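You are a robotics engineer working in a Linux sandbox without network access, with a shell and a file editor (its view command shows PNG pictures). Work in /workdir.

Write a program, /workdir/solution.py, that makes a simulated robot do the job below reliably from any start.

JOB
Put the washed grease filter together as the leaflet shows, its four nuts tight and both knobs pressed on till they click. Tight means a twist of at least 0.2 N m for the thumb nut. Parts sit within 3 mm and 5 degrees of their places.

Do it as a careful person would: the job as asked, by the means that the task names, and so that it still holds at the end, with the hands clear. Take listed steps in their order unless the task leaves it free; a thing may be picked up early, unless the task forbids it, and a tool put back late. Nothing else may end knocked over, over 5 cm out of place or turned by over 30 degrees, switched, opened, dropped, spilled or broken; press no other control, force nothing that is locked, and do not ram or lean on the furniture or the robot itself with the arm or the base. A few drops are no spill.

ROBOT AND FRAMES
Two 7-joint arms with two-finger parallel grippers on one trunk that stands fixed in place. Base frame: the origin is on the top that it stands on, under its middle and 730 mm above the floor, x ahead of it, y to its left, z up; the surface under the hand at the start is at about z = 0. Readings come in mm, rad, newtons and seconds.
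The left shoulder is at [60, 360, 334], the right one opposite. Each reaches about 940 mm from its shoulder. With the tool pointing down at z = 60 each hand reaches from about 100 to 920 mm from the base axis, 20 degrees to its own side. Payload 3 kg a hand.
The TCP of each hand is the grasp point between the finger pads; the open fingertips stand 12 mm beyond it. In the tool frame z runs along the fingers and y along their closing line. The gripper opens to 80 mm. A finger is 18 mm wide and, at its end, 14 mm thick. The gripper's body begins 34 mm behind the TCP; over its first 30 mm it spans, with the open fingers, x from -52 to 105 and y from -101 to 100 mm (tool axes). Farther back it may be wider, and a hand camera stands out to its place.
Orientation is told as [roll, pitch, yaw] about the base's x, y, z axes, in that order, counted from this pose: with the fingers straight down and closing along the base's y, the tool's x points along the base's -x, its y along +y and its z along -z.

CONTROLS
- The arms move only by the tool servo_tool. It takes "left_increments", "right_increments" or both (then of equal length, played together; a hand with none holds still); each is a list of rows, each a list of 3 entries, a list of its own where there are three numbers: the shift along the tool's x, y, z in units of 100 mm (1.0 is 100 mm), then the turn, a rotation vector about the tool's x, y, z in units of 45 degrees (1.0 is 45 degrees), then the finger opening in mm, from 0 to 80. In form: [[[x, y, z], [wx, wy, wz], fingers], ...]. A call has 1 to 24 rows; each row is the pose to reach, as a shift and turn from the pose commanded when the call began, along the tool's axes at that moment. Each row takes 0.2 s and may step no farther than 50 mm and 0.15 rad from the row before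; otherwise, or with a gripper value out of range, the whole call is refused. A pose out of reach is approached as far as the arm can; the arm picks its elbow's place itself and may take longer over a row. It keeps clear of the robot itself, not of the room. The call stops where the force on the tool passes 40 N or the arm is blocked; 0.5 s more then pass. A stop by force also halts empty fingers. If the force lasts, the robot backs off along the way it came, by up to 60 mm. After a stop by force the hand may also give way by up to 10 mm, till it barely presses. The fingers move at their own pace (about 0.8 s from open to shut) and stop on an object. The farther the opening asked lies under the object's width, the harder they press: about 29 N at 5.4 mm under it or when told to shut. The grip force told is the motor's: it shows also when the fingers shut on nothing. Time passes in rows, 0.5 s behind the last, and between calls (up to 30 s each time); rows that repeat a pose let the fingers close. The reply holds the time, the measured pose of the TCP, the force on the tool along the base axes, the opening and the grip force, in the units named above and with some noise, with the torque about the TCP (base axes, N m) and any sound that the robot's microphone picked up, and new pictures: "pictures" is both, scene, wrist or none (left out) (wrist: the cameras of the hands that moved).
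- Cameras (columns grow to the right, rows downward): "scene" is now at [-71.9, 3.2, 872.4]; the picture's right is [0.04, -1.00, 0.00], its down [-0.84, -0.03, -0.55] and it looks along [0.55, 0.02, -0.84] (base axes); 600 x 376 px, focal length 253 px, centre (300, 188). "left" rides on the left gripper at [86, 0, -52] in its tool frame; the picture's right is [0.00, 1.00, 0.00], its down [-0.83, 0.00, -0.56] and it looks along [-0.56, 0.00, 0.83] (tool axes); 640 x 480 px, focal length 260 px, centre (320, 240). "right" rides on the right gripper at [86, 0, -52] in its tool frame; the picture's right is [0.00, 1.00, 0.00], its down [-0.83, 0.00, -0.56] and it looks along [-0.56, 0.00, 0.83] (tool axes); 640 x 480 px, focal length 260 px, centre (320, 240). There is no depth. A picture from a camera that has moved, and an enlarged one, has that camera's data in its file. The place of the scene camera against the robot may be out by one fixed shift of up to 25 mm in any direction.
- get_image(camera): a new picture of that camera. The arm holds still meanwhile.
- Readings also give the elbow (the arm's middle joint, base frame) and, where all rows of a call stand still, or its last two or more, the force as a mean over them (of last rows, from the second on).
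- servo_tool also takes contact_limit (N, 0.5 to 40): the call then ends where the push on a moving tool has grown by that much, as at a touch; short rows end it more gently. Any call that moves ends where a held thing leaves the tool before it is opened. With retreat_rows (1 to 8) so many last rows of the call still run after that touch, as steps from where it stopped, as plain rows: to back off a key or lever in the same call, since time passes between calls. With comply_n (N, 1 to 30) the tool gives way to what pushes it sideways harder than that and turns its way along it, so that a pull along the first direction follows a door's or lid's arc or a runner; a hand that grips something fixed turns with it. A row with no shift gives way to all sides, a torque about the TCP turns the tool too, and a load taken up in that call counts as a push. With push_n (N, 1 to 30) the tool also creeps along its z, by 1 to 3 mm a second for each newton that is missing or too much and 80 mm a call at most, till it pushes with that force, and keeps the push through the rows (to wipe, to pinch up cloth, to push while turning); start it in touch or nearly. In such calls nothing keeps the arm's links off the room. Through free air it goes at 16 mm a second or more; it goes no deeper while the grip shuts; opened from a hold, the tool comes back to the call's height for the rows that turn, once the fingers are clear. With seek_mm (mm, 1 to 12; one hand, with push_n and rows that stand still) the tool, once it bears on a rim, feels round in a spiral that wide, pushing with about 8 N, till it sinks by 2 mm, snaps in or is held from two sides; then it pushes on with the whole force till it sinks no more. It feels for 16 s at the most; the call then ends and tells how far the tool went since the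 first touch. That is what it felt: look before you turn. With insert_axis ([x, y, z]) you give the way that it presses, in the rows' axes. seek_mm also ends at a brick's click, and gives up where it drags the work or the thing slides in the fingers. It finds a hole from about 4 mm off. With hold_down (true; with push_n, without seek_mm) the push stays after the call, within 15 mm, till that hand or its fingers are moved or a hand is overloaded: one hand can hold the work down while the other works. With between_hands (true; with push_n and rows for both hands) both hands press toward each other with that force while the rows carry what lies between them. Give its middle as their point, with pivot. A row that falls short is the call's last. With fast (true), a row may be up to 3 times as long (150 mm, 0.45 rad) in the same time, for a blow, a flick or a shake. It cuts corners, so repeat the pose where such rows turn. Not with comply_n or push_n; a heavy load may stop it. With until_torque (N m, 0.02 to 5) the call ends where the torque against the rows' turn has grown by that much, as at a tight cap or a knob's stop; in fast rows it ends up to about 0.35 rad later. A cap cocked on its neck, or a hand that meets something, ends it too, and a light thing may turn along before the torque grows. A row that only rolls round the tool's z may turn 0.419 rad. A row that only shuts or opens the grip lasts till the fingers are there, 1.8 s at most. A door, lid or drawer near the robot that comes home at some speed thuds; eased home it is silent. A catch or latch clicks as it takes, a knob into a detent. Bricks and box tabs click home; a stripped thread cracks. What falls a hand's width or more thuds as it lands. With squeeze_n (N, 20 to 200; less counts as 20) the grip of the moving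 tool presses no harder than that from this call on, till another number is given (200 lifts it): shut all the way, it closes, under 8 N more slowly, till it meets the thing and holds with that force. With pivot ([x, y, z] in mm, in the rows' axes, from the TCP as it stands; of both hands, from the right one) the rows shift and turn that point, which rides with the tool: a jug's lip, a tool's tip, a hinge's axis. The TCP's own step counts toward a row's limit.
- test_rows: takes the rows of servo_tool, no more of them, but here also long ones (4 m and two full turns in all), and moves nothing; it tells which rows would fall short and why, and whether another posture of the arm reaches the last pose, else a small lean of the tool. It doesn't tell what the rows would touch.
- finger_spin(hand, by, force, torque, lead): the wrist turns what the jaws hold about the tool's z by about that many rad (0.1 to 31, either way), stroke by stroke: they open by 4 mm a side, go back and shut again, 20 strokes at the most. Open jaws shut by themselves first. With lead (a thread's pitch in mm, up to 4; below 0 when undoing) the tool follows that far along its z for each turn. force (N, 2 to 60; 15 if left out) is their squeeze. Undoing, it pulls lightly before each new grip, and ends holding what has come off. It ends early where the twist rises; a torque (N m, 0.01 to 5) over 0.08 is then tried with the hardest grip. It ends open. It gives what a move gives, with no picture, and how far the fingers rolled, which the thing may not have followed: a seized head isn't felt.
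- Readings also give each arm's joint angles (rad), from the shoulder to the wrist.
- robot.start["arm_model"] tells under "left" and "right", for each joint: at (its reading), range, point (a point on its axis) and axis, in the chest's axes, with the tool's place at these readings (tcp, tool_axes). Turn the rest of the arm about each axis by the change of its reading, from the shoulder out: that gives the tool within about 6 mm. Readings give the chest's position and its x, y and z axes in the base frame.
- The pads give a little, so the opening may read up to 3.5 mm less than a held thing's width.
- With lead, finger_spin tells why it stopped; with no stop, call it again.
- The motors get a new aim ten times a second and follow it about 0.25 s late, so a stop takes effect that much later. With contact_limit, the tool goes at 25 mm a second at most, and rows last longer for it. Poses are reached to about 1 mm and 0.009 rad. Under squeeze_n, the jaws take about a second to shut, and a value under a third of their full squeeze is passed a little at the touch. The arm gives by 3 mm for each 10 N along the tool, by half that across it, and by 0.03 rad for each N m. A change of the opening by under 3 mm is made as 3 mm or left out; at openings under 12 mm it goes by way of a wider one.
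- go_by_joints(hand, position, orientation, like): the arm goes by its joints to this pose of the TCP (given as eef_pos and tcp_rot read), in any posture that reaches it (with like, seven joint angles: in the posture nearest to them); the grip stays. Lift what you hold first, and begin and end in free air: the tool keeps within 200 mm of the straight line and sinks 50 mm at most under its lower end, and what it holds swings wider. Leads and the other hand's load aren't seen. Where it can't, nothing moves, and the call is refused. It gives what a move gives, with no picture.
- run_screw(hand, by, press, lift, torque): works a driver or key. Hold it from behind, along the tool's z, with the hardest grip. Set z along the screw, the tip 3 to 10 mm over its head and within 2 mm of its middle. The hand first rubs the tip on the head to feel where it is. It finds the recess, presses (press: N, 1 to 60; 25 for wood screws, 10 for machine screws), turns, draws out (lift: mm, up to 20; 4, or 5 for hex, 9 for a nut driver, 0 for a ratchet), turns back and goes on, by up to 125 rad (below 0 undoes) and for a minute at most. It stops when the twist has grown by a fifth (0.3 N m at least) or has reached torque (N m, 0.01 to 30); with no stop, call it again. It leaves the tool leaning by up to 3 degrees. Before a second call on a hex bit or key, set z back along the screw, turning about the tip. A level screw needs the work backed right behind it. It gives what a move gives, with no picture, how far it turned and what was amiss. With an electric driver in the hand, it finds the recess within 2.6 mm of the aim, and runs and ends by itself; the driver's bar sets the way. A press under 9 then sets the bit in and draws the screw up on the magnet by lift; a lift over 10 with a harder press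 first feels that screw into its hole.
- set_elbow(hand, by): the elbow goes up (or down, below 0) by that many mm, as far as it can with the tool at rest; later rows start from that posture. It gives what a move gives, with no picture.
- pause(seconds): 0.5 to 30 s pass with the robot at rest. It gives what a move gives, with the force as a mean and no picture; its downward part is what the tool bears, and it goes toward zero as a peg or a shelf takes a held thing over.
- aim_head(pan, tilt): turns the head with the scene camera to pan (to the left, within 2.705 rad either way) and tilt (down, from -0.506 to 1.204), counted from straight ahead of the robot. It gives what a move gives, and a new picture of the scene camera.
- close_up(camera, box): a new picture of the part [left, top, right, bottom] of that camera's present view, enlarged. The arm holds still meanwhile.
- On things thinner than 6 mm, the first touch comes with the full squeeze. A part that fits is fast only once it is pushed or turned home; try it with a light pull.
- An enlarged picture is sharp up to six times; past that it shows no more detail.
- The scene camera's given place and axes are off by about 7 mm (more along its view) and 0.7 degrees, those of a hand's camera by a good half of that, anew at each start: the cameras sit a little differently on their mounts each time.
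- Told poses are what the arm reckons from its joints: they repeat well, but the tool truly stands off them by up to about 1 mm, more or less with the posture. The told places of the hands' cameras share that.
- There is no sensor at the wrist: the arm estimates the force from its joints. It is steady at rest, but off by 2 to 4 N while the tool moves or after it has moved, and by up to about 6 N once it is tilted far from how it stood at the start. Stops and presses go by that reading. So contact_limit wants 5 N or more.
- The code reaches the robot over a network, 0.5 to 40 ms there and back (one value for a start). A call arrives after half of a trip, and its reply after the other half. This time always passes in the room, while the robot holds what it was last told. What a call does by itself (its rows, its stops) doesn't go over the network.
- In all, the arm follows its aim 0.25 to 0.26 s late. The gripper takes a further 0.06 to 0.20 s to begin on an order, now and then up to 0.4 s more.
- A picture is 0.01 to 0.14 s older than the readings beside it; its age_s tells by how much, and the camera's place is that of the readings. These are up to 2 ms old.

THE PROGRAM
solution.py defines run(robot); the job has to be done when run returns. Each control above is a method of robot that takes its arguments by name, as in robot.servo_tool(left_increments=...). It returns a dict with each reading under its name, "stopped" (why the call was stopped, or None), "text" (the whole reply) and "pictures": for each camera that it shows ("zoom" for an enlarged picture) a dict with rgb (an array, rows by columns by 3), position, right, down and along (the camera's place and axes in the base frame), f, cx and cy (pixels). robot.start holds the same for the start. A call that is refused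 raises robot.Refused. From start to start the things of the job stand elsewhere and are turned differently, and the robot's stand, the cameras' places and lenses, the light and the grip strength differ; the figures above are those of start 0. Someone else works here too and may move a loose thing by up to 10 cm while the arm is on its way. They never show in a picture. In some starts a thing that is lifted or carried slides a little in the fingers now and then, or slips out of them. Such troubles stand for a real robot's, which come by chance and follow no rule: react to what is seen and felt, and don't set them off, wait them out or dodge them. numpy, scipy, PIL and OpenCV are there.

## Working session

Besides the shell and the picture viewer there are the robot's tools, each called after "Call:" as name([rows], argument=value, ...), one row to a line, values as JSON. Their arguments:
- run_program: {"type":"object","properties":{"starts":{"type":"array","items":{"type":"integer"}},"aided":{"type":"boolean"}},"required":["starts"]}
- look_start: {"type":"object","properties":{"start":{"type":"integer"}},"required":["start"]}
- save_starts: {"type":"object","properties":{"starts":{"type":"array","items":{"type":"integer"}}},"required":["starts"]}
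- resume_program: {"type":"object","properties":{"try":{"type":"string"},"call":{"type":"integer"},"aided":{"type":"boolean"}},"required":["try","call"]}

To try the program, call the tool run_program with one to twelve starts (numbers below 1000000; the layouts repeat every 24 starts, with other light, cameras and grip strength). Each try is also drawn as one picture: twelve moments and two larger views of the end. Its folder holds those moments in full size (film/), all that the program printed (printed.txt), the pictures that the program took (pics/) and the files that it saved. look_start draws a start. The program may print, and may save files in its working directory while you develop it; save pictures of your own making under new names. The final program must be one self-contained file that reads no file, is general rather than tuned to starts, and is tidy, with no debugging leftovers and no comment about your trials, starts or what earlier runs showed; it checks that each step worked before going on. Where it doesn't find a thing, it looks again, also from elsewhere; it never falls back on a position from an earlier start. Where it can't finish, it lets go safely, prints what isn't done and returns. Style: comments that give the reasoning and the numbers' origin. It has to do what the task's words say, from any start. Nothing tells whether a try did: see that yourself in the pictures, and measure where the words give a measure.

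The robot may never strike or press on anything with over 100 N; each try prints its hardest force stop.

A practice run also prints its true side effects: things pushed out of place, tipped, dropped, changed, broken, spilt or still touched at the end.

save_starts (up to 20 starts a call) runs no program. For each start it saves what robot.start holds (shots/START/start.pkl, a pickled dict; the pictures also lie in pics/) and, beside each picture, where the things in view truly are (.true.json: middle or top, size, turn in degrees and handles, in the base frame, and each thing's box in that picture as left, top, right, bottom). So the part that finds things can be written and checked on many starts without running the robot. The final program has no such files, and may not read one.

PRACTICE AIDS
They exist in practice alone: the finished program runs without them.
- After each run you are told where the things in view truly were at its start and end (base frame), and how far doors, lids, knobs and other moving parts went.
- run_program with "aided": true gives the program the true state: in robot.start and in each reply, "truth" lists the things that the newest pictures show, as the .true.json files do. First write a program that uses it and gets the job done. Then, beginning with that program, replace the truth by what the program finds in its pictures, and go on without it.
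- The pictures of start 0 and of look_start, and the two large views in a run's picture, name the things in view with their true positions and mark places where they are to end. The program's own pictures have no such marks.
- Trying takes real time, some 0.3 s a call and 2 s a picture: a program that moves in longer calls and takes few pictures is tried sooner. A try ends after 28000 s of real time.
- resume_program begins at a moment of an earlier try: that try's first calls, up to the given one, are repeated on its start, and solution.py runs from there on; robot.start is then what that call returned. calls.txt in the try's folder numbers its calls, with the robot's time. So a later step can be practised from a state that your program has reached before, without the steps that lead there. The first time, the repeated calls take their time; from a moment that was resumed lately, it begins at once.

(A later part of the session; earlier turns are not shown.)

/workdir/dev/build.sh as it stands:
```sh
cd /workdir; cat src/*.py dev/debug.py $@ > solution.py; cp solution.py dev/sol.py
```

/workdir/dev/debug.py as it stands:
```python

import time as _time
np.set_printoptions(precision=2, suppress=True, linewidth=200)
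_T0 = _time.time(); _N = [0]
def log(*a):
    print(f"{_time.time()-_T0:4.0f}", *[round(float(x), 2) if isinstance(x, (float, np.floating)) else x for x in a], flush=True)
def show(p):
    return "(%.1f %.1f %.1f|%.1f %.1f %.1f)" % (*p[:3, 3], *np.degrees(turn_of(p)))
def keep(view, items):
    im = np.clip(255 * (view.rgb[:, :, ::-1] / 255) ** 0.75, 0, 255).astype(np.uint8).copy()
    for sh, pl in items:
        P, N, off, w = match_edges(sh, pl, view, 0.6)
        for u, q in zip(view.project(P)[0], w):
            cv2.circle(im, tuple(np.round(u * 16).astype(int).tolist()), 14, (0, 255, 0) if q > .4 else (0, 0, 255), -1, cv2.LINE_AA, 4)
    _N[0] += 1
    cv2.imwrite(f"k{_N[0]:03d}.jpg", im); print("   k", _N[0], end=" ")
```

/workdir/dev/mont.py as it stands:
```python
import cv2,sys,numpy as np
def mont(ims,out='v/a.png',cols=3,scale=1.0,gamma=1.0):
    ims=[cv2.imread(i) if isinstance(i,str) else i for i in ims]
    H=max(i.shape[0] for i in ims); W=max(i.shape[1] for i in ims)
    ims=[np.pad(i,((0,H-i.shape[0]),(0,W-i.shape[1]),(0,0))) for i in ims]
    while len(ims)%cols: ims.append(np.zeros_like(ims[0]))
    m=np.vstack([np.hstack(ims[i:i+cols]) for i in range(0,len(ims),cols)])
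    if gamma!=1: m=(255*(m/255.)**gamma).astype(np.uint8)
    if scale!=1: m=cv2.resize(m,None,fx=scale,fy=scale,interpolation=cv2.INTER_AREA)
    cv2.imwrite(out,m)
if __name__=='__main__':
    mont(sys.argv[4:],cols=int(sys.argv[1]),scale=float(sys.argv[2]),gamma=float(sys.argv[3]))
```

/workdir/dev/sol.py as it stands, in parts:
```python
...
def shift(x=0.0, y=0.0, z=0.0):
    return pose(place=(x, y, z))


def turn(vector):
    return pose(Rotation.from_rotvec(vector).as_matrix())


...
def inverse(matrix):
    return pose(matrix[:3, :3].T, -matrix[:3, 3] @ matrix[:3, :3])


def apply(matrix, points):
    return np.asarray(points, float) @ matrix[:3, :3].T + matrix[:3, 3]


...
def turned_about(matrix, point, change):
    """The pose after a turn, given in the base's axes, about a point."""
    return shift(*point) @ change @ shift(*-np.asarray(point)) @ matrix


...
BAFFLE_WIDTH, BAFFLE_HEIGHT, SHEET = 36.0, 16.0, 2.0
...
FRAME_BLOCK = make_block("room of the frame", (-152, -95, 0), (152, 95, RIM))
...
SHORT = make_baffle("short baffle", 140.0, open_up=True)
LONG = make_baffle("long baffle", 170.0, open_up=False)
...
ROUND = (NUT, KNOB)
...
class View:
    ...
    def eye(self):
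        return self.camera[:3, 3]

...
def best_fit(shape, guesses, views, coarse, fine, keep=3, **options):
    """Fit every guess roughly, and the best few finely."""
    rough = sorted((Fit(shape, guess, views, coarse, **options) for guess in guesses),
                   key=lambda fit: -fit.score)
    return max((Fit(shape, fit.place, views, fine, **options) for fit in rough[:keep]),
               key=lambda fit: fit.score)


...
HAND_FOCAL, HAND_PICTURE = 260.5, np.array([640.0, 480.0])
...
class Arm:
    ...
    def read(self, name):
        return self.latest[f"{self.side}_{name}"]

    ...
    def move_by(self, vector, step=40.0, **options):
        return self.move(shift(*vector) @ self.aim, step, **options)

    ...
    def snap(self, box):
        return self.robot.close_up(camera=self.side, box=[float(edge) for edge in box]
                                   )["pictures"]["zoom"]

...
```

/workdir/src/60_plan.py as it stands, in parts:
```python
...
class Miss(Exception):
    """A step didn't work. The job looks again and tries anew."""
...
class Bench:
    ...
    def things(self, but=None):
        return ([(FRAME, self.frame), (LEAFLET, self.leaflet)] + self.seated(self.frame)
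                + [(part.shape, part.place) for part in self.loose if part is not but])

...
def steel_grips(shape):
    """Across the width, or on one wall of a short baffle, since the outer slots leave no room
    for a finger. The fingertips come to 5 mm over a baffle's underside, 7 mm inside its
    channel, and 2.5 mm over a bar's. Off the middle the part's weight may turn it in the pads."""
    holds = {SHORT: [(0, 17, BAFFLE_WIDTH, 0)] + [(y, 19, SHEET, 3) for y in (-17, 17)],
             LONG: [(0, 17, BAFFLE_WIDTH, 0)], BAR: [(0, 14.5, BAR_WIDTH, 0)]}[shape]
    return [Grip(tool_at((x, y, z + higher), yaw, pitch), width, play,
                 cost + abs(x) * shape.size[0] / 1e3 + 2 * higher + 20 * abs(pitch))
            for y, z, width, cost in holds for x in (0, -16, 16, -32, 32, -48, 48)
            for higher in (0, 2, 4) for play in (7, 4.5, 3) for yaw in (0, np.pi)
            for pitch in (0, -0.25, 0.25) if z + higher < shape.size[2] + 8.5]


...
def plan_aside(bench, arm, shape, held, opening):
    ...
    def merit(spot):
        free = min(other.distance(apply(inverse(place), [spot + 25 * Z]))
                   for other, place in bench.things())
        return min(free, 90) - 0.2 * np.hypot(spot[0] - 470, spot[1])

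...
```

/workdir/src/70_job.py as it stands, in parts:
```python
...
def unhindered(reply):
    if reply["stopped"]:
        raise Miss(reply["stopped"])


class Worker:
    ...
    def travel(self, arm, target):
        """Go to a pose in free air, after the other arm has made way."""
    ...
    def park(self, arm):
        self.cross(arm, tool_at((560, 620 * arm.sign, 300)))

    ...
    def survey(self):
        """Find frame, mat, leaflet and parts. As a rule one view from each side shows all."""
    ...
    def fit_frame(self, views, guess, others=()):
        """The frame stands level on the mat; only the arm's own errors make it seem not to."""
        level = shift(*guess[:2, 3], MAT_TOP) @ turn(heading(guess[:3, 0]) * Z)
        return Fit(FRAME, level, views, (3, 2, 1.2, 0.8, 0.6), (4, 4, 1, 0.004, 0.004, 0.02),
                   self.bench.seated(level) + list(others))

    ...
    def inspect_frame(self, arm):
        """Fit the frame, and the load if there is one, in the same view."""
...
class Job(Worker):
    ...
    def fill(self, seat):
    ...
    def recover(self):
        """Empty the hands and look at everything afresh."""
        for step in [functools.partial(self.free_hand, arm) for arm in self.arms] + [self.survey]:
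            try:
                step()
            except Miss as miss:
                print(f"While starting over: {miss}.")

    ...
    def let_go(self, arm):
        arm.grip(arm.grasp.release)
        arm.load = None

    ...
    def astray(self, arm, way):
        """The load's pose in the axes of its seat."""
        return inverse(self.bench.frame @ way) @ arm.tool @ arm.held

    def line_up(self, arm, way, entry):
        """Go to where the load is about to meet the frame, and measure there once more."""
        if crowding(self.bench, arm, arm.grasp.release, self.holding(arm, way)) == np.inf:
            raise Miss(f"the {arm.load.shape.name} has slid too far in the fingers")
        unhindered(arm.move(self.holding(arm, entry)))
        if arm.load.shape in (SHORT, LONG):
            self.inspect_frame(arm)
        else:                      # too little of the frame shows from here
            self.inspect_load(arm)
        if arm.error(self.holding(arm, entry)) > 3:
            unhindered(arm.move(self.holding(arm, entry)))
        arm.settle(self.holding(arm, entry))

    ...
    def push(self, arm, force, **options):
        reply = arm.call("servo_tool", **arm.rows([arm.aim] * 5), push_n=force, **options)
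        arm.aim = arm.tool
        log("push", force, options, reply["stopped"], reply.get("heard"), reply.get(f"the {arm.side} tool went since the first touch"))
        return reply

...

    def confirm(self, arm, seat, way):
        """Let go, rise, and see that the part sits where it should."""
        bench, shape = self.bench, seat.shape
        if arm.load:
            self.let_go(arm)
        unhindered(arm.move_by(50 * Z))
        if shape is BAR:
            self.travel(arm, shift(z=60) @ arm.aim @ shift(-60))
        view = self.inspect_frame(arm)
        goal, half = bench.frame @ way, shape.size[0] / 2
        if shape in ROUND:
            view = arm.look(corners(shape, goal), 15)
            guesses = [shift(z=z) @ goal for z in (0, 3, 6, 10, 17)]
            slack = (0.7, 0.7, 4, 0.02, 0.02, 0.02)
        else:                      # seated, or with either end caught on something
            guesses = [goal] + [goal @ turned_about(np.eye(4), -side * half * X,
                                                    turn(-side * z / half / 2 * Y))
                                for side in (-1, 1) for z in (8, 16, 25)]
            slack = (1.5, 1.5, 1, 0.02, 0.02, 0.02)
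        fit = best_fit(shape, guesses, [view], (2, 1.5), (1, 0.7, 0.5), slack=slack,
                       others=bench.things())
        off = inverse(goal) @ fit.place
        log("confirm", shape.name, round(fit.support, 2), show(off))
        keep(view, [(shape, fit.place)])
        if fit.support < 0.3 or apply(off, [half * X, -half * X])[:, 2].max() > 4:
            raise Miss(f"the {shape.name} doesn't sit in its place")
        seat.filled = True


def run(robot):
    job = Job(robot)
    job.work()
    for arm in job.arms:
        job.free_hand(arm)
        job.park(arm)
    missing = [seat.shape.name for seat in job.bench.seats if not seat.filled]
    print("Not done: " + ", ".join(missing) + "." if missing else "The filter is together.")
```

```bash
cd /workdir; sed -n '53,72p;99,126p' runs/020_start5/printed.txt | cut -c1-260; echo; sed -n '170,186p' runs/020_start8/printed.txt | cut -c1-260; echo; sed -n '14,42p' runs/020_start2/printed.txt | cut -c1-260
```

```text
 299 frame 0.68 457 (0.1 0.0 -0.2|-0.1 0.0 0.0) q3 0.31 elbow 573
   k 39  299 confirm short baffle 0.76 (-0.5 0.1 0.1|-0.1 -0.5 0.1)
   k 40  311 inspect short baffle 0.75 (356.8 -383.6 7.0|0.3 0.2 45.1) was (356.1 -383.3 7.7|2.6 1.0 44.8)
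   k 41  316 pick right True (0.0 0.0 17.0|0.0 0.0 0.0) 50.0
 319 inspect short baffle 0.62 (357.0 -383.4 6.8|-0.4 -0.1 45.1) was (356.8 -383.6 7.0|0.3 0.2 45.1)
   k 42  324 shut 35.5 25.7 (0.2 -0.1 0.1|-0.1 -0.1 -0.2)
Trying again: stopped in row 6 (right hand): the held thing left the tool; the commanded pose is now the measured one.
 365 parts [('she', 0.78, 372, -304, 16), ('knb', 0.72, 648, -376, 24), ('knb', 0.69, 487, -401, 25), ('tht', 0.2, 696, 227, 12)]
 379 parts [('tht', 0.92, 349, 225, 19), ('loe', 0.89, 395, 303, 16), ('loe', 0.89, 466, 303, 16), ('tht', 0.84, 495, 436, 19), ('loe', 0.82, 606, 303, 16), ('she', 0.78, 372, -304, 16), ('loe', 0.77, 536, 303, 16), ('knb', 0.72, 648, -376, 24), ('knb', 0.69, 
 406 inspect short baffle 0.63 (373.1 -301.2 8.1|-0.6 -0.6 70.7) was (371.8 -303.8 8.4|3.6 2.6 70.8)
   k 43  416 pick right True (0.0 -17.0 19.0|0.0 0.0 0.0) 16.0
 418 inspect short baffle 0.53 (374.0 -300.9 8.0|-1.6 -1.3 70.0) was (373.1 -301.2 8.1|-0.6 -0.6 70.7)
   k 44  426 shut 2.0 25.7 (-0.1 0.2 -0.5|-0.1 -0.0 -0.0)
 439 load 0.76 (-0.3 0.1 0.9|0.4 -0.0 0.2) in hand (-0.3 16.9 20.0| gap 2.0
   k 45  440 frame 0.65 449 (0.1 0.4 3.2|-0.2 -0.0 0.1) q3 -0.38 elbow 604
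   k 46  442 load 0.7 (0.0 -0.3 -0.3|0.1 0.1 -0.1) in hand (-0.3 16.6 19.7| gap 2.0
   k 47  442 frame 0.65 334 (-0.2 -0.8 0.1|-0.1 -0.0 -0.1) q3 -0.33 elbow 582
   k 48  451 load 0.7 (-0.5 -0.1 0.1|-0.0 -0.3 0.2) in hand (-0.9 16.5 19.8| gap 2.0
   k 49  451 frame 0.77 167 (0.0 0.2 -0.3|0.1 0.0 0.1) q3 -0.23 elbow 565
   k 50  451 seated None [-1.8, 0.0, 2.1] (0.8 -0.2 0.0|-0.3 -0.3 -0.1)
 534 frame 0.74 302 (-0.2 0.5 -0.4|-0.1 0.0 -0.1) q3 0.06 elbow 624
   k 71  534 confirm long baffle 0.75 (-0.5 -0.4 2.5|0.3 -1.0 -0.0)
   k 72  542 inspect long baffle 0.9 (536.0 300.9 7.2|-0.1 0.1 90.1) was (535.5 302.6 7.7|1.0 1.0 89.9)
   k 73  544 pick left True (0.0 0.0 17.0|0.0 0.0 180.0) 50.0
 546 inspect long baffle 0.91 (535.6 300.1 7.2|-0.1 0.5 90.0) was (536.0 300.9 7.2|-0.1 0.1 90.1)
   k 74  552 shut 35.8 25.9 (0.2 0.4 0.1|-0.0 0.1 -0.1)
Trying again: stopped in row 2 (left hand): the held thing left the tool; the commanded pose is now the measured one.
 560 untwisted [0.2, 0.0, -0.1, 2.0, 0.0, 1.1, -0.0] (0.0 -0.1 0.4|0.0 0.0 0.0)
 594 parts [('knb', 0.7, 486, -400, 24), ('knb', 0.69, 649, -375, 24), ('tht', 0.21, 696, 229, 12)]
 618 parts [('tht', 0.93, 349, 225, 19), ('tht', 0.82, 495, 435, 19), ('loe', 0.82, 605, 302, 15), ('loe', 0.77, 527, 302, 16), ('tht', 0.71, 665, 381, 19), ('knb', 0.7, 486, -400, 24), ('knb', 0.69, 649, -375, 24), ('clr', 0.64, 585, 30, 11), ('clr', 0.58, 64
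 647 inspect long baffle 0.91 (528.0 300.1 7.3|-0.3 0.1 90.1) was (527.2 302.1 7.8|1.4 1.5 90.0)
   k 75  651 pick left True (0.0 0.0 17.0|0.0 0.0 180.0) 50.0
 653 inspect long baffle 0.93 (527.7 300.3 7.1|-0.2 0.4 90.1) was (528.0 300.1 7.3|-0.3 0.1 90.1)
   k 76  659 shut 35.8 26.1 (0.3 0.1 -0.3|0.1 0.3 -0.2)
Trying again: stopped in row 2 (left hand): the held thing left the tool; the commanded pose is now the measured one.
 694 parts [('knb', 0.68, 648, -375, 25), ('knb', 0.68, 487, -401, 25), ('tht', 0.23, 696, 227, 12)]
 709 parts [('tht', 0.93, 349, 225, 19), ('tht', 0.82, 495, 435, 19), ('loe', 0.81, 606, 302, 16), ('loe', 0.77, 515, 302, 16), ('tht', 0.69, 666, 382, 19), ('knb', 0.68, 648, -375, 25), ('knb', 0.68, 487, -401, 25), ('clr', 0.67, 584, 30, 12), ('clr', 0.66, 6
 741 inspect long baffle 0.9 (516.1 300.7 7.3|-0.2 0.1 92.4) was (514.7 302.1 7.8|1.9 2.1 92.2)
   k 77  743 pick left True (0.0 0.0 17.0|0.0 0.0 180.0) 50.0
 745 inspect long baffle 0.93 (515.6 300.7 7.3|-0.3 0.4 92.3) was (516.1 300.7 7.3|-0.2 0.1 92.4)
   k 78  750 shut 35.8 25.5 (-0.2 0.4 -0.2|-0.0 0.2 0.1)
 759 load 0.87 (-0.3 0.0 -0.6|-0.1 0.1 -0.1) in hand (-0.3 0.0 16.4|0 gap 35.8
   k 79  759 frame 0.71 348 (0.3 0.4 2.3|-0.1 0.1 0.2) q3 -0.02 elbow 610
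   k 80  762 load 0.89 (0.9 -0.3 0.1|-0.0 0.1 -0.1) in hand (0.7 -0.2 16.5|0 gap 35.8
   k 81  762 frame 0.68 248 (-0.3 -0.2 0.1|-0.1 -0.1 -0.1) q3 -0.03 elbow 592
   k 82  774 load 0.81 (2.0 0.1 0.2|-0.2 -0.6 0.1) in hand (2.5 -0.1 16.7|- gap 35.8
   k 83  774 frame 0.77 101 (0.3 -0.3 -0.3|0.1 -0.1 0.1) q3 0.07 elbow 574
   k 84  774 seated None [-1.3, 0.0, 2.4] (1.9 0.1 0.1|0.1 0.6 -0.4)

   k 121  935 confirm long baffle 0.74 (0.3 0.3 -0.0|0.5 1.2 0.3)
   k 122  947 inspect clamp bar 0.69 (573.6 -86.3 6.9|0.1 -0.3 90.2) was (573.6 -87.3 7.8|1.4 1.6 90.1)
   k 123  949 pick left True (0.0 0.0 14.5|0.0 0.0 180.0) 30.0
 951 inspect clamp bar 0.77 (574.2 -86.4 6.5|0.1 0.0 90.4) was (573.6 -86.3 6.9|0.1 -0.2 90.2)
   k 124  958 shut 23.7 30.7 (-0.2 -0.3 0.1|0.2 0.3 -0.0)
Trying again: stopped in row 2 (left hand): the held thing left the tool; the commanded pose is now the measured one.
 998 parts [('knb', 0.73, 265, -385, 7), ('knb', 0.62, 386, -488, 24), ('clr', 0.56, 630, -86, 12), ('clr', 0.56, 572, -87, 13), ('tht', 0.16, 675, 198, 13)]
1013 parts [('tht', 0.88, 430, 330, 19), ('tht', 0.83, 642, 262, 19), ('clr', 0.76, 628, -87, 12), ('clr', 0.75, 571, -89, 12), ('knb', 0.73, 265, -385, 7), ('knb', 0.62, 386, -488, 24), ('tht', 0.45, 511, 390, 12), ('tht', 0.32, 673, 199, 20)]
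1042 inspect clamp bar 0.6 (573.1 -85.1 7.2|0.1 -0.0 90.6) was (570.3 -89.0 7.9|2.3 2.3 90.9)
   k 125 1044 pick right True (0.0 0.0 14.5|0.0 0.0 0.0) 30.0
1046 inspect clamp bar 0.59 (572.1 -85.6 6.5|0.2 0.0 90.7) was (573.2 -85.1 7.2|0.2 -0.0 90.6)
   k 126 1052 shut 23.7 30.6 (0.1 -0.7 -0.3|0.2 -0.2 -0.0)
1063 load 0.63 (-0.3 -0.5 -0.2|-0.1 0.5 0.1) in hand (-0.1 -0.4 14.3| gap 23.7
   k 127 1063 frame 0.69 182 (-1.2 -0.8 -1.9|-0.1 -0.2 -0.5) q3 0.31 elbow 629
   k 128 1069 load 0.62 (-0.6 0.2 0.1|0.1 -0.4 -0.1) in hand (-0.9 -0.3 14.4| gap 23.7
   k 129 1075 lowered [0.2, -0.5, 0.6] (-0.4 -0.8 25.3|-0.0 0.0 0.0)
1089 push 10 {'seek_mm': 4} stopped in row 5 (right hand): it sank and bears again, or is held from two sides; the commanded pose is now the measured one None [0.1, 2.9, -25.9]

 157 frame 0.76 368 (1.0 -0.7 -0.2|0.1 -0.0 -0.1) q3 0.23 elbow 616
   k 9  157 confirm short baffle 0.67 (-0.1 -0.5 3.1|-0.9 -3.0 0.0)
   k 10 Trying again: the short baffle doesn't sit in its place.
 194 parts [('she', 0.72, 500, -248, 16), ('clr', 0.71, 578, 9, 12), ('she', 0.67, 366, -248, 16), ('she', 0.58, 631, -249, 15), ('knb', 0.52, 411, -349, 24), ('knb', 0.49, 348, -355, 24), ('she', 0.46, 578, -410, 16), ('tht', 0.17, 695, 230, 12)]
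 210 parts [('loe', 0.86, 459, 284, 16), ('loe', 0.82, 347, 375, 15), ('tht', 0.82, 578, 404, 19), ('tht', 0.81, 653, 268, 19), ('loe', 0.79, 529, 284, 16), ('loe', 0.78, 599, 284, 16), ('tht', 0.74, 456, 461, 19), ('she', 0.72, 500, -248, 16), ('clr', 0.71, 5
 233 inspect short baffle 0.75 (499.4 -247.4 7.4|0.3 0.1 89.8) was (500.3 -248.3 7.6|-4.2 -4.1 89.8)
   k 11  235 pick right True (0.0 17.0 19.0|0.0 0.0 0.0) 16.0
 237 inspect short baffle 0.81 (499.7 -247.4 7.7|0.2 -0.1 89.7) was (499.4 -247.4 7.4|0.3 0.1 89.8)
   k 12  243 shut 2.0 29.3 (0.1 0.3 -0.5|-0.0 0.1 0.1)
Trying again: stopped in row 8 (right hand): the held thing left the tool; the commanded pose is now the measured one.
 280 parts [('clr', 0.69, 578, 9, 12), ('she', 0.66, 367, -248, 15), ('she', 0.58, 631, -249, 15), ('she', 0.54, 472, -189, 16), ('knb', 0.52, 411, -349, 24), ('knb', 0.49, 348, -355, 24), ('she', 0.46, 577, -410, 16), ('tht', 0.17, 695, 228, 12)]
 294 parts [('loe', 0.87, 459, 284, 16), ('loe', 0.83, 347, 375, 16), ('tht', 0.81, 577, 405, 19), ('tht', 0.81, 653, 269, 19), ('loe', 0.79, 529, 284, 16), ('loe', 0.78, 599, 285, 16), ('tht', 0.74, 456, 461, 19), ('clr', 0.69, 578, 9, 12), ('she', 0.66, 367,
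 320 inspect short baffle 0.41 (472.9 -188.3 7.6|0.1 0.1 48.6) was (472.0 -188.6 8.1|1.2 0.5 48.5)
   k 13  321 pick right True (0.0 -17.0 19.0|0.0 0.0 0.0) 16.0
 324 inspect short baffle 0.38 (473.5 -188.5 7.9|-0.1 -0.0 48.0) was (472.9 -188.3 7.6|0.1 0.1 48.6)
   k 14 Trying again: a short baffle isn't where it was thought to be.
 354 parts [('clr', 0.73, 578, 8, 12), ('she', 0.59, 366, -248, 16), ('she', 0.57, 631, -249, 15), ('knb', 0.52, 411, -349, 24), ('she', 0.52, 577, -410, 16), ('knb', 0.49, 348, -355, 24), ('she', 0.24, 472, -189, 16)]
 369 parts [('loe', 0.87, 459, 284, 15), ('tht', 0.82, 578, 405, 19), ('loe', 0.81, 347, 375, 15), ('tht', 0.8, 653, 269, 19), ('loe', 0.78, 599, 285, 16), ('loe', 0.77, 529, 284, 15), ('tht', 0.73, 456, 461, 19), ('clr', 0.73, 578, 8, 12), ('she', 0.59, 366, 
 394 inspect short baffle 0.6 (366.9 -247.3 8.1|-0.1 -0.2 90.6) was (365.8 -248.4 7.6|0.4 0.5 90.7)
   k 15  396 pick right True (0.0 -17.0 19.0|0.0 0.0 0.0) 16.0
 398 inspect short baffle 0.79 (367.5 -247.5 7.8|-0.5 -0.8 89.8) was (366.9 -247.3 8.1|-0.1 -0.2 90.6)
   k 16  404 shut 2.0 28.7 (-0.3 -0.4 -1.0|0.1 -0.1 0.0)
 411 load 0.73 (-1.0 0.2 0.9|0.1 0.2 0.2) in hand (-1.0 17.1 19.9| gap 2.0
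   k 17  411 frame 0.75 308 (-0.9 0.1 2.9|-0.2 -0.3 -0.6) q3 0.09 elbow 624
   k 18  414 load 0.76 (0.4 -0.4 3.8|0.1 -0.0 0.0) in hand (-0.6 16.7 23.7| gap 1.6
   k 19  414 frame 0.8 257 (-0.7 0.6 -0.0|-0.0 0.2 0.2) q3 0.06 elbow 604
   k 20  423 load 0.57 (-0.6 0.5 -0.7|0.1 2.9 -0.3) in hand (0.1 17.2 23.0|0 gap 1.6
   k 21  423 frame 0.78 229 (0.3 0.1 0.6|-0.0 -0.0 0.0) q3 0.06 elbow 600
   k 22  423 seated stopped in row 8 (right hand): the force on the tool changed by as much as was asked; the commanded pose now lies on the row's line, as far along as the tool got [0.1, 0.5, 0.9] (0.1 0.1 15.4|-0.3 -2.5 0.0)
```

```bash
cd /workdir; python3 dev/mont.py 2 1 1 runs/020_start2/k010.jpg runs/020_start3/k070.jpg runs/020_start5/k110.jpg runs/020_start8/k138.jpg; grep -n "left the tool" runs/020_start*/calls.txt | cut -c1-250 | head; tail -3 runs/020_start5/calls.txt | cut -c1-300
```

```text
943 2422.7 s close_up
944 2455.0 s servo_tool
945 2458.5 s servo_tool
```

View /workdir/v/a.png

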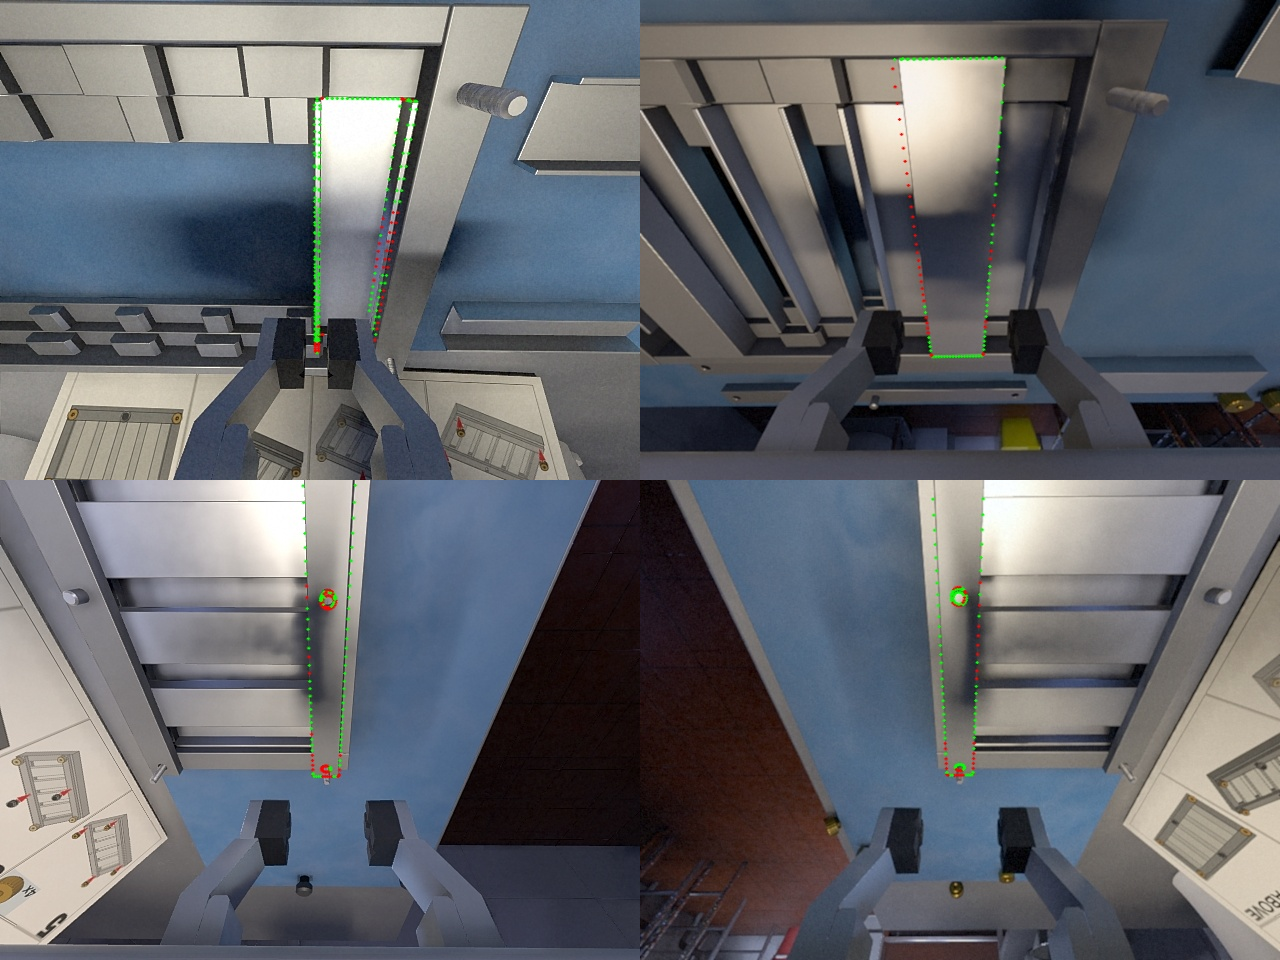

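```bash
cd /workdir; sed -n '5,14p;108,169p' runs/020_start8/printed.txt | sed 's/stopped in row \([0-9]*\).*got/stop\1/' | grep -v " parts " | cut -c1-150; ls -la --time-style=full-iso runs/020_start*/k001.jpg runs/020_start*/printed.txt
```

```text
 136 inspect short baffle 0.43 (432.4 -344.2 7.6|-0.3 -0.7 90.1) was (432.5 -344.9 7.5|-1.0 -1.2 90.0)
   k 2  142 shut 1.8 30.9 (-0.4 0.5 0.5|0.1 0.1 -0.7)
 151 load 0.77 (0.9 -0.3 4.3|-0.1 -0.4 0.1) in hand (0.8 16.7 23.3|- gap 1.6
   k 3  151 frame 0.79 337 (0.4 -2.0 1.6|-0.4 -0.1 -0.2) q3 0.21 elbow 639
   k 4  154 load 0.71 (0.2 0.4 0.2|-0.0 0.1 -0.0) in hand (1.1 17.1 23.5|- gap 1.6
   k 5  154 frame 0.8 304 (-0.3 0.7 -0.0|0.0 0.2 0.2) q3 0.2 elbow 622
   k 6  164 load 0.71 (0.4 -0.2 -0.5|0.0 0.2 0.2) in hand (1.5 16.9 23.0|- gap 1.6
   k 7  164 frame 0.81 258 (-0.5 -0.1 0.0|0.1 -0.0 -0.0) q3 0.09 elbow 612
   k 8  164 seated stop16 [-1.3, -0.9, -1.0] (-1.0 -0.5 4.9|0.5 -0.1 -0.1)
 167 frame 0.73 431 (0.1 -0.1 -0.9|-0.0 -0.1 -0.1) q3 0.15 elbow 636
   k 80  509 inspect long baffle 0.88 (594.1 186.7 6.8|-0.0 0.1 90.2) was (591.7 186.1 7.3|-0.1 -0.2 90.3)
   k 81  512 pick left True (0.0 0.0 17.0|0.0 0.0 180.0) 50.0
 513 inspect long baffle 0.85 (593.4 185.8 7.5|-0.3 0.2 90.3) was (594.1 186.7 6.8|-0.0 0.1 90.2)
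   k 82  520 shut 35.6 30.4 (-0.0 0.1 -0.5|0.3 0.2 -0.1)
 528 load 0.83 (1.8 -0.3 0.8|-0.3 -0.4 0.1) in hand (1.7 -0.2 17.8|0 gap 35.6
   k 83  528 frame 0.55 258 (-1.2 0.0 0.1|-0.0 -0.3 -0.1) q3 0.62 elbow 576
   k 84  531 load 0.73 (-2.3 0.0 0.0|0.0 0.3 -0.1) in hand (-0.5 -0.2 17.8| gap 35.6
   k 85  531 frame 0.67 151 (0.4 -2.2 0.6|-0.0 0.1 0.1) q3 0.55 elbow 557
   k 86  540 load 0.83 (1.0 -0.2 -0.1|0.2 0.2 0.0) in hand (0.6 -0.4 17.7|0 gap 35.6
   k 87  540 frame 0.74 101 (-0.1 0.2 -0.4|-0.0 0.0 -0.2) q3 0.46 elbow 550
   k 88  540 seated stop16 [-6.0, 0.5, 4.6] (1.3 -0.2 5.7|0.2 0.4 0.1)
 544 load 0.72 (-1.2 0.4 -0.1|0.1 -0.0 0.1) in hand (-0.6 -0.1 17.6| gap 35.6
   k 89  544 frame 0.64 161 (0.1 -0.5 0.1|0.1 0.0 0.4) q3 0.55 elbow 556
   k 90  553 load 0.84 (1.4 -0.0 -0.0|0.0 -0.1 -0.0) in hand (0.8 -0.1 17.6|- gap 35.6
   k 91  553 frame 0.72 93 (-0.4 0.5 -0.0|-0.1 -0.0 -0.4) q3 0.47 elbow 550
   k 92  553 seated stop16 [-3.0, 1.3, 1.6] (1.2 -0.3 6.1|-0.5 0.8 0.4)
 557 load 0.76 (-1.2 -0.2 0.0|-0.0 0.2 0.1) in hand (-0.4 -0.3 17.6| gap 35.6
   k 93  557 frame 0.64 158 (-0.1 -0.6 0.2|-0.0 -0.1 0.1) q3 0.56 elbow 557
   k 94  565 load 0.82 (1.2 0.0 -0.4|0.3 0.6 -0.1) in hand (0.9 -0.3 17.2|1 gap 35.6
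   k 95  565 frame 0.7 97 (0.2 0.8 -0.0|0.1 0.1 -0.1) q3 0.48 elbow 549
   k 96  565 seated stop15 [-1.6, 1.5, 1.3] (1.7 -0.5 6.3|0.5 0.7 0.2)
Trying again: the long baffle doesn't go in.
 568 aside (457.1 158.1 26.5|0.0 0.0 0.0) part (456.2 157.8 9.3|-1.3 -0.7 -179.9)
 690 inspect long baffle 0.89 (456.7 158.3 7.4|0.1 -0.1 0.3) was (455.2 156.4 7.5|-5.6 0.0 0.4)
   k 97  693 pick left True (0.0 0.0 17.0|0.0 0.0 0.0) 50.0
 695 inspect long baffle 0.87 (456.3 158.9 6.8|0.1 -0.1 0.4) was (456.7 158.3 7.4|0.1 -0.1 0.3)
   k 98  700 shut 35.9 31.0 (-0.2 -0.4 -0.0|0.3 0.0 -0.2)
 706 load 0.85 (-0.3 0.1 -0.4|-0.2 0.2 0.2) in hand (-0.3 0.1 16.6|- gap 35.9
   k 99  706 frame 0.66 256 (-0.5 0.1 -0.7|-0.1 -0.0 0.1) q3 -0.04 elbow 596
   k 100  708 load 0.8 (-0.2 -0.1 -0.2|-0.0 0.0 0.0) in hand (-0.5 0.1 16.4|- gap 35.9
   k 101  708 frame 0.73 149 (-1.4 0.5 1.7|-0.2 0.1 0.1) q3 -0.04 elbow 578
   k 102  721 load 0.67 (-1.3 -0.0 -0.1|0.3 0.3 -0.2) in hand (-1.6 -0.0 16.2| gap 35.9
   k 103  721 frame 0.84 90 (0.6 -0.7 -1.0|0.1 -0.0 -0.1) q3 0.04 elbow 563
   k 104  721 seated stop16 [-0.1, -2.6, 1.0] (0.6 -0.3 5.9|0.1 0.2 0.5)
 727 load 0.85 (1.9 -0.0 0.2|0.1 -2.8 0.2) in hand (-0.5 -0.1 16.3| gap 35.9
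   k 105  727 frame 0.71 162 (0.1 0.7 -0.1|-0.1 -0.0 -0.3) q3 -0.04 elbow 577
   k 106  741 load 0.83 (0.0 0.1 0.3|0.3 -2.2 -0.3) in hand (-1.1 -0.1 16.6| gap 35.9
   k 107  741 frame 0.86 85 (0.6 -0.4 -0.0|0.1 0.1 0.1) q3 0.07 elbow 560
   k 108  741 seated stop16 [-1.4, 0.1, 0.5] (-0.4 -0.2 2.6|-0.0 -2.4 0.2)
 746 load 0.85 (-0.4 -0.2 -0.3|-0.2 0.3 0.1) in hand (-1.4 -0.2 16.3| gap 35.9
   k 109  746 frame 0.75 156 (-0.2 0.5 -0.3|0.0 -0.1 -0.0) q3 0.05 elbow 575
   k 110  758 load 0.85 (0.4 0.3 0.4|-0.1 -1.2 -0.2) in hand (-1.3 0.1 16.7|0 gap 35.9
   k 111  758 frame 0.86 83 (0.4 -0.3 0.2|-0.0 0.1 0.0) q3 0.09 elbow 559
   k 112  758 seated None [-3.2, 0.6, 9.3] (-0.3 -0.4 2.5|0.4 -2.2 0.2)
Trying again: the long baffle doesn't go in.
 765 aside (457.1 158.1 25.2|1.3 4.9 -30.0) part (457.0 158.3 8.4|-0.2 -0.2 -29.8)
 887 inspect long baffle 0.89 (456.9 157.3 6.8|-0.0 -0.2 150.3) was (455.0 156.0 7.4|1.7 6.0 150.2)
   k 113  890 pick left True (0.0 0.0 17.0|0.0 0.0 180.0) 50.0
 892 inspect long baffle 0.89 (457.5 157.0 7.4|-0.3 0.0 150.3) was (456.9 157.3 6.8|-0.0 -0.2 150.3)
   k 114  900 shut 35.6 30.6 (0.3 0.1 0.2|0.0 0.2 -0.0)
 910 load 0.62 (-1.6 -0.2 -0.3|-0.1 0.3 0.1) in hand (-1.5 -0.1 16.7| gap 35.6
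   k 115  910 frame 0.64 240 (-0.4 0.8 0.3|-0.2 -0.0 0.1) q3 -0.0 elbow 596
   k 116  913 load 0.58 (0.0 0.1 0.3|0.0 -0.0 0.1) in hand (-1.5 -0.1 17.1| gap 35.6
   k 117  913 frame 0.71 145 (-0.8 -0.2 0.9|-0.1 -0.1 0.1) q3 -0.02 elbow 578
   k 118  929 load 0.67 (-0.6 -0.0 -0.1|0.4 0.6 -0.2) in hand (-1.9 -0.2 17.0| gap 35.6
   k 119  929 frame 0.82 82 (0.7 -0.1 -0.9|0.1 0.0 -0.1) q3 0.07 elbow 561
   k 120  929 seated None [0.6, 3.3, 7.6] (-1.4 0.3 3.4|0.0 -1.1 0.3)
 935 frame 0.59 315 (0.3 0.7 -0.5|-0.0 0.0 -0.1) q3 0.07 elbow 586
-rw-r--r-- 1 agent agent 102751 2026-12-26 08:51:50.557112098 +0000 runs/020_start2/k001.jpg
-rw-r--r-- 1 agent agent  24893 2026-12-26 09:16:12.997420659 +0000 runs/020_start2/printed.txt
-rw-r--r-- 1 agent agent  71052 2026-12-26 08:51:56.210859951 +0000 runs/020_start3/k001.jpg
-rw-r--r-- 1 agent agent  40315 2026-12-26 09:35:22.557356300 +0000 runs/020_start3/printed.txt
-rw-r--r-- 1 agent agent  77363 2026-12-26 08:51:52.500049342 +0000 runs/020_start5/k001.jpg
-rw-r--r-- 1 agent agent  37319 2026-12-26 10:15:01.914997020 +0000 runs/020_start5/printed.txt
-rw-r--r-- 1 agent agent  78552 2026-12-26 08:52:00.092289999 +0000 runs/020_start8/k001.jpg
-rw-r--r-- 1 agent agent  40482 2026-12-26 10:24:49.302760089 +0000 runs/020_start8/printed.txt
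```

```bash
cd /workdir; python3 dev/mont.py 2 1 1 runs/020_start8/k087.jpg runs/020_start8/k088.jpg runs/020_start8/k007.jpg runs/020_start8/k008.jpg
```

```text
(no output)
```

View /workdir/v/a.png

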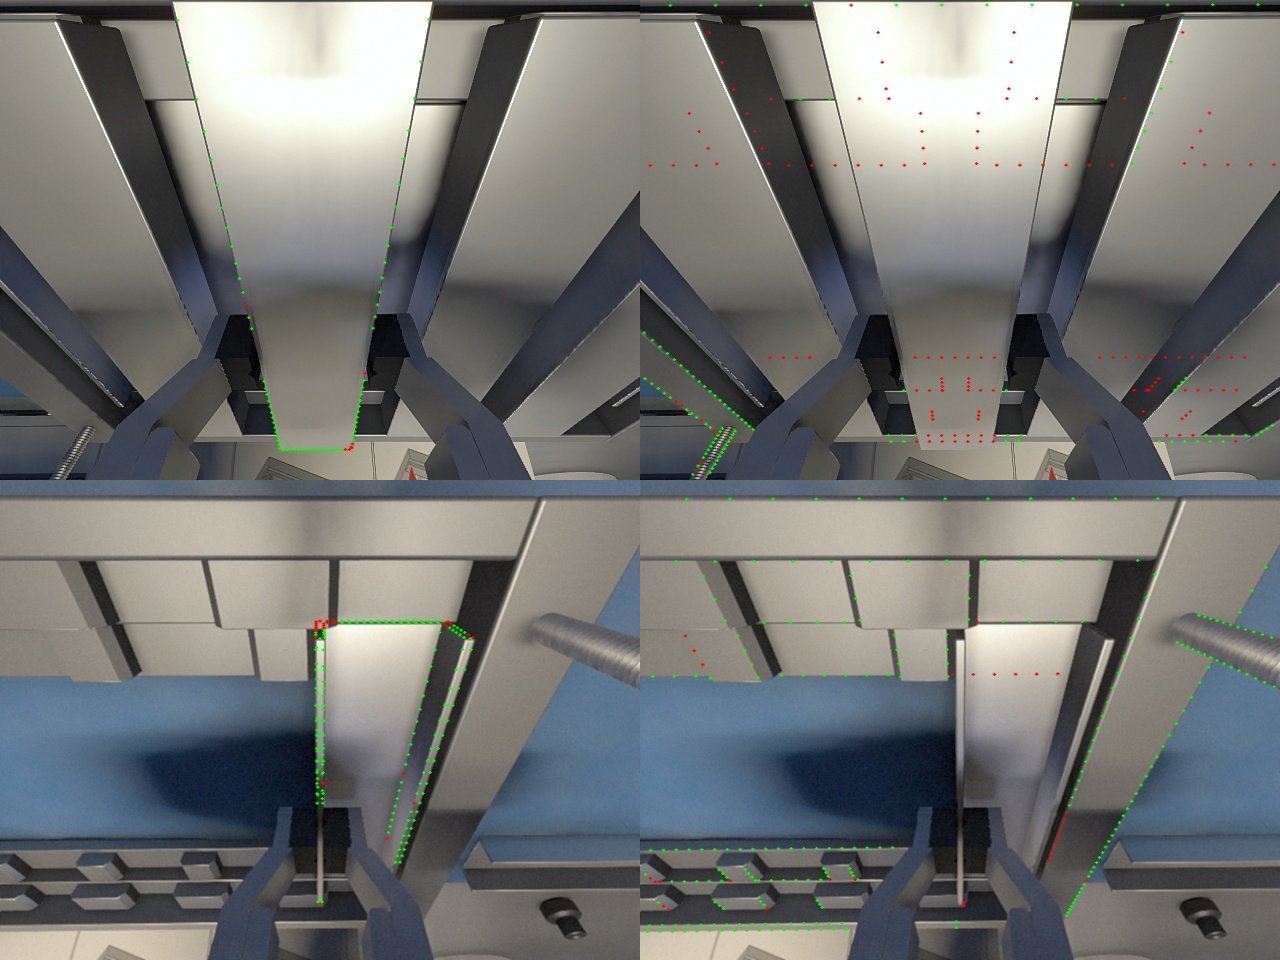

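```bash
cd /workdir; python3 dev/mont.py 3 0.66 1 runs/020_start2/k013.jpg runs/020_start2/k014.jpg runs/020_start8/k002.jpg; grep -h "inspect short" runs/020_start*/printed.txt | sed 's/.*baffle //' | cut -c1-4 | sort -n | tr '\n' ' '
```

```text
0.38 0.41 0.43 0.43 0.45 0.48 0.5  0.51 0.53 0.55 0.58 0.59 0.59 0.6  0.6  0.62 0.63 0.63 0.64 0.67 0.67 0.71 0.73 0.74 0.74 0.75 0.75 0.77 0.78 0.79 0.79 0.79 0.79 0.79 0.8  0.8  0.8  0.8  0.8  0.8  0.81 0.81 0.81 0.81 0.81 0.82 0.82 0.82 0.82 0.82 0.83 0.84 0.84 0.85 0.86 0.87 
```

View /workdir/v/a.png

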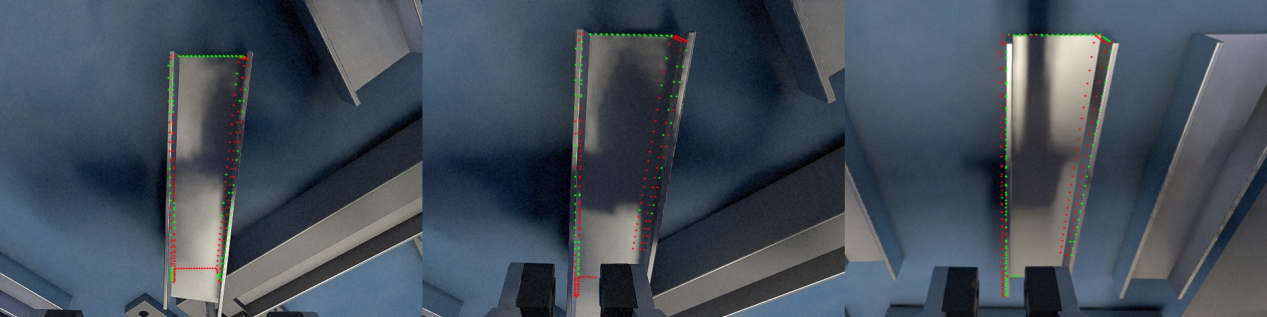

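```bash
cd /workdir; cp -r src src_020; python3 - <<'E'
import re
def sub(f,a,b):
    s=open(f).read(); assert s.count(a)==1,(f,a,s.count(a)); open(f,'w').write(s.replace(a,b))
P='src/60_plan.py'; J='src/70_job.py'
sub(P,'''The fingertips come to 5 mm over a baffle's underside, 7 mm inside its
    channel, and 2.5 mm over a bar's.''','''The fingertips, 12 mm beyond the TCP, come as deep as they can: to some 3 mm
    over the mat or the channel's floor.''')
sub(P,'''{SHORT: [(0, 17, BAFFLE_WIDTH, 0)] + [(y, 19, SHEET, 3) for y in (-17, 17)],
             LONG: [(0, 17, BAFFLE_WIDTH, 0)]''','''{SHORT: [(0, 15, BAFFLE_WIDTH, 0)] + [(y, 17, SHEET, 3) for y in (-17, 17)],
             LONG: [(0, 15, BAFFLE_WIDTH, 0)]''')
sub(P,'''                   for other, place in bench.things())
        return min(free, 90)''','''                   for other, place in bench.things() + [(FRAME_BLOCK, bench.frame)])
        return min(free, 90)''')
sub(J,'''            self.inspect_frame(arm)
            log("seated"''','''            if reply["stopped"] and self.astray(arm, way)[2, 3] < 8:
                self.push(arm, 6, comply_n=3)          # it is in, but rubs on a wall
            self.inspect_frame(arm)
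            log("seated"''')
s=open(J).read()
a=s.index('    def confirm(self'); b=s.index('def run(robot)')
s=s[:a]+'''    def confirm(self, arm, seat, way):
        """Let go, and see that the part sits where it should. One view can't tell an end that
        is raised from one that is nearer, so there are two, 70 mm apart across the part."""
        bench, shape = self.bench, seat.shape
        if arm.load:
            self.let_go(arm)
        unhindered(arm.move_by(50 * Z))
        views = [arm.view(arm.snap([0, 0, *HAND_PICTURE]))]
        inward = np.sign(apply(inverse(arm.aim), bench.frame[:3, 3])[1]) or 1
        self.travel(arm, shift(z=60) @ arm.aim @ shift(y=70 * inward))
        views.append(arm.view(arm.snap([0, 0, *HAND_PICTURE])))
        frame = self.fit_frame(views, bench.frame, [(shape, bench.frame @ way)])
        if frame.support < 0.35:
            raise Miss("the frame isn't where it was")
        bench.frame = frame.place
        goal, ends = bench.frame @ way, shape.size[0] / 2 * np.array([X, -X])
        guesses = [shift(z=z) @ goal for z in (0, 4, 8, 16)]
        if shape not in ROUND:     # either end may be caught on something
            guesses += [goal @ turned_about(np.eye(4), end, turn(np.sign(end[0]) * z / shape.size[0] * Y))
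                        for end in ends for z in (8, 16, 25)]
        fit = best_fit(shape, guesses, views, (2, 1.5), (1, 0.7, 0.5),
                       slack=(1.5, 1.5, 2, 0.02, 0.02, 0.02), others=bench.things())
        off = inverse(goal) @ fit.place
        log("confirm", shape.name, round(fit.support, 2), show(off), "frame", frame.support)
        for view in views: keep(view, [(shape, fit.place)])
        if fit.support < 0.35 or np.linalg.norm(apply(off, ends) - ends, axis=1).max() > 3.5:
            raise Miss(f"the {shape.name} doesn't sit in its place")
        seat.filled = True


'''+s[b:]
open(J,'w').write(s)
E
cat > dev/r3.py <<'E'
def run(robot):
    job = Job(robot)
    for seat in job.bench.seats[:11]: seat.filled = True
    job.survey()
    for seat in job.bench.seats[11:]:
        for _ in range(3):
            try:
                job.fill(seat)
            except Miss as miss:
                print("MISS", miss); return
            if seat.filled: break
    for arm in job.arms: job.park(arm)
E
sed -i 's/^def log(\*a):/def log(*a):\n    a = [x[:x.index(" (")].replace("stopped in row ", "stop") + x[x.index("):"):][1:26] if isinstance(x, str) and x.startswith("stopped in row") else x for x in a]/' dev/debug.py
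sh dev/build.sh dev/r3.py; python3 -c "import solution"
```

```text
(no output)
```

Call:
resume_program(try="015_start1", call=245)

```text
start 1: the program ran to its end; ended at 425 s after 25 calls; force stops 0; side effects: none; picture: runs/021_start1/film.png
truly, at the start (base frame, mm): filter frame middle [437.0, 18.0, 37.0], turned 90.0 degrees; short baffle middle [622.0, -429.0, 16.0], turned 3.0 degrees; short baffle middle [590.0, -212.0, 16.0], turned 135.0 degrees; short baffle middle [498.0, -240.0, 16.0], turned -180.0 degrees; short baffle middle [432.0, -240.0, 16.0], turned -180.0 degrees; short baffle middle [351.0, -277.0, 16.0], turned 174.0 degrees; long baffle middle [595.0, 290.0, 16.0], turned -180.0 degrees; long baffle middle [525.0, 290.0, 16.0], turned -180.0 degrees; long baffle middle [455.0, 290.0, 16.0], turned -180.0 degrees; long baffle middle [385.0, 289.0, 16.0], turned -180.0 degrees; clamp bar middle [632.0, 19.0, 18.0], turned 90.0 degrees; clamp bar middle [576.0, 18.0, 18.0], turned 90.0 degrees; lifting knob middle [461.0, -349.0, 20.0], turned -44.0 degrees; lifting knob middle [427.0, -419.0, 20.0], turned -34.0 degrees; thumb nut middle [395.0, 466.0, 16.0], turned 117.0 degrees; thumb nut middle [659.0, 286.0, 16.0], turned -155.0 degrees
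truly, at the end (base frame, mm): filter frame middle [437.0, 18.0, 37.0], turned 90.0 degrees; short baffle middle [437.0, 18.0, 24.0], turned -90.0 degrees; short baffle middle [435.0, 130.0, 24.0], turned 90.0 degrees; short baffle middle [436.0, -38.0, 24.0], turned 90.0 degrees; short baffle middle [437.0, -94.0, 24.0], turned 90.0 degrees; short baffle middle [436.0, 74.0, 24.0], turned 90.0 degrees; long baffle middle [437.0, 45.0, 32.0], turned -90.0 degrees; long baffle middle [437.0, -10.0, 32.0], turned -90.0 degrees; long baffle middle [436.0, -67.0, 32.0], turned -90.0 degrees; long baffle middle [437.0, 102.0, 32.0], turned -90.0 degrees; clamp bar middle [511.0, 17.0, 50.0], turned 91.0 degrees; clamp bar middle [363.0, 18.0, 50.0], turned 90.0 degrees; lifting knob middle [461.0, -349.0, 20.0], turned -44.0 degrees; lifting knob middle [427.0, -419.0, 20.0], turned -34.0 degrees; thumb nut middle [659.0, 286.0, 16.0], turned -155.0 degrees; thumb nut middle [334.0, 428.0, 16.0], turned 19.0 degrees
   9 untwisted [0.2, 0.0, -0.1, 2.0, 0.0, 1.1, 0.0] (0.3 0.1 -0.0|-0.2 -0.0 -0.0)
  42 parts [('knb', 0.26, 460, -351, 16), ('knb', 0.25, 425, -422, 16), ('tht', 0.16, 691, 218, 12)]
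  58 parts [('tht', 0.77, 328, 419, 19), ('tht', 0.73, 395, 466, 19), ('tht', 0.72, 659, 286, 19), ('tht', 0.59, 647, 431, 19), ('knb', 0.26, 460, -351, 16), ('knb', 0.25, 425, -422, 16)]
  89 inspect thumb nut 0.7 (329.7 419.3 8.5|0.4 -2.4 2.2) was (328.0 418.7 8.2|-0.1 1.8 -0.9)
   k 1   91 pick left False (0.5 -0.0 14.8|0.2 10.0 -2.2) 39.0
  94 inspect thumb nut 0.74 (328.7 419.4 9.5|2.5 -2.3 2.7) was (329.3 419.2 8.5|0.0 -0.0 2.2)
   k 2  101 shut 24.9 44.9 (0.3 -0.1 -0.1|-0.1 0.1 -0.2)
MISS stopped in row 2 (left hand): the held thing left the tool; the commanded pose is now the measured one
```

```bash
cd /workdir; cat > dev/r3.py <<'E'
def run(robot):
    job = Job(robot)
    for seat in job.bench.seats[:11]: seat.filled = True
    job.survey()
    n = 0
    for seat in job.bench.seats[11:]:
        while not seat.filled:
            try:
                job.fill(seat)
            except Miss as miss:
                print("MISS", miss); n += 1
                if n > 3 or "left the tool" not in str(miss): return
                job.recover()
    for arm in job.arms: job.park(arm)
E
sed -i 's/        log("parts", .*/        log("parts", " ".join("%s%.1f(%d %d)" % (p.shape.name[0], p.merit, *p.middle[:2]) for p in bench.loose))/' src/70_job.py
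sh dev/build.sh dev/r3.py; python3 -c "import solution"
```

```text
(no output)
```

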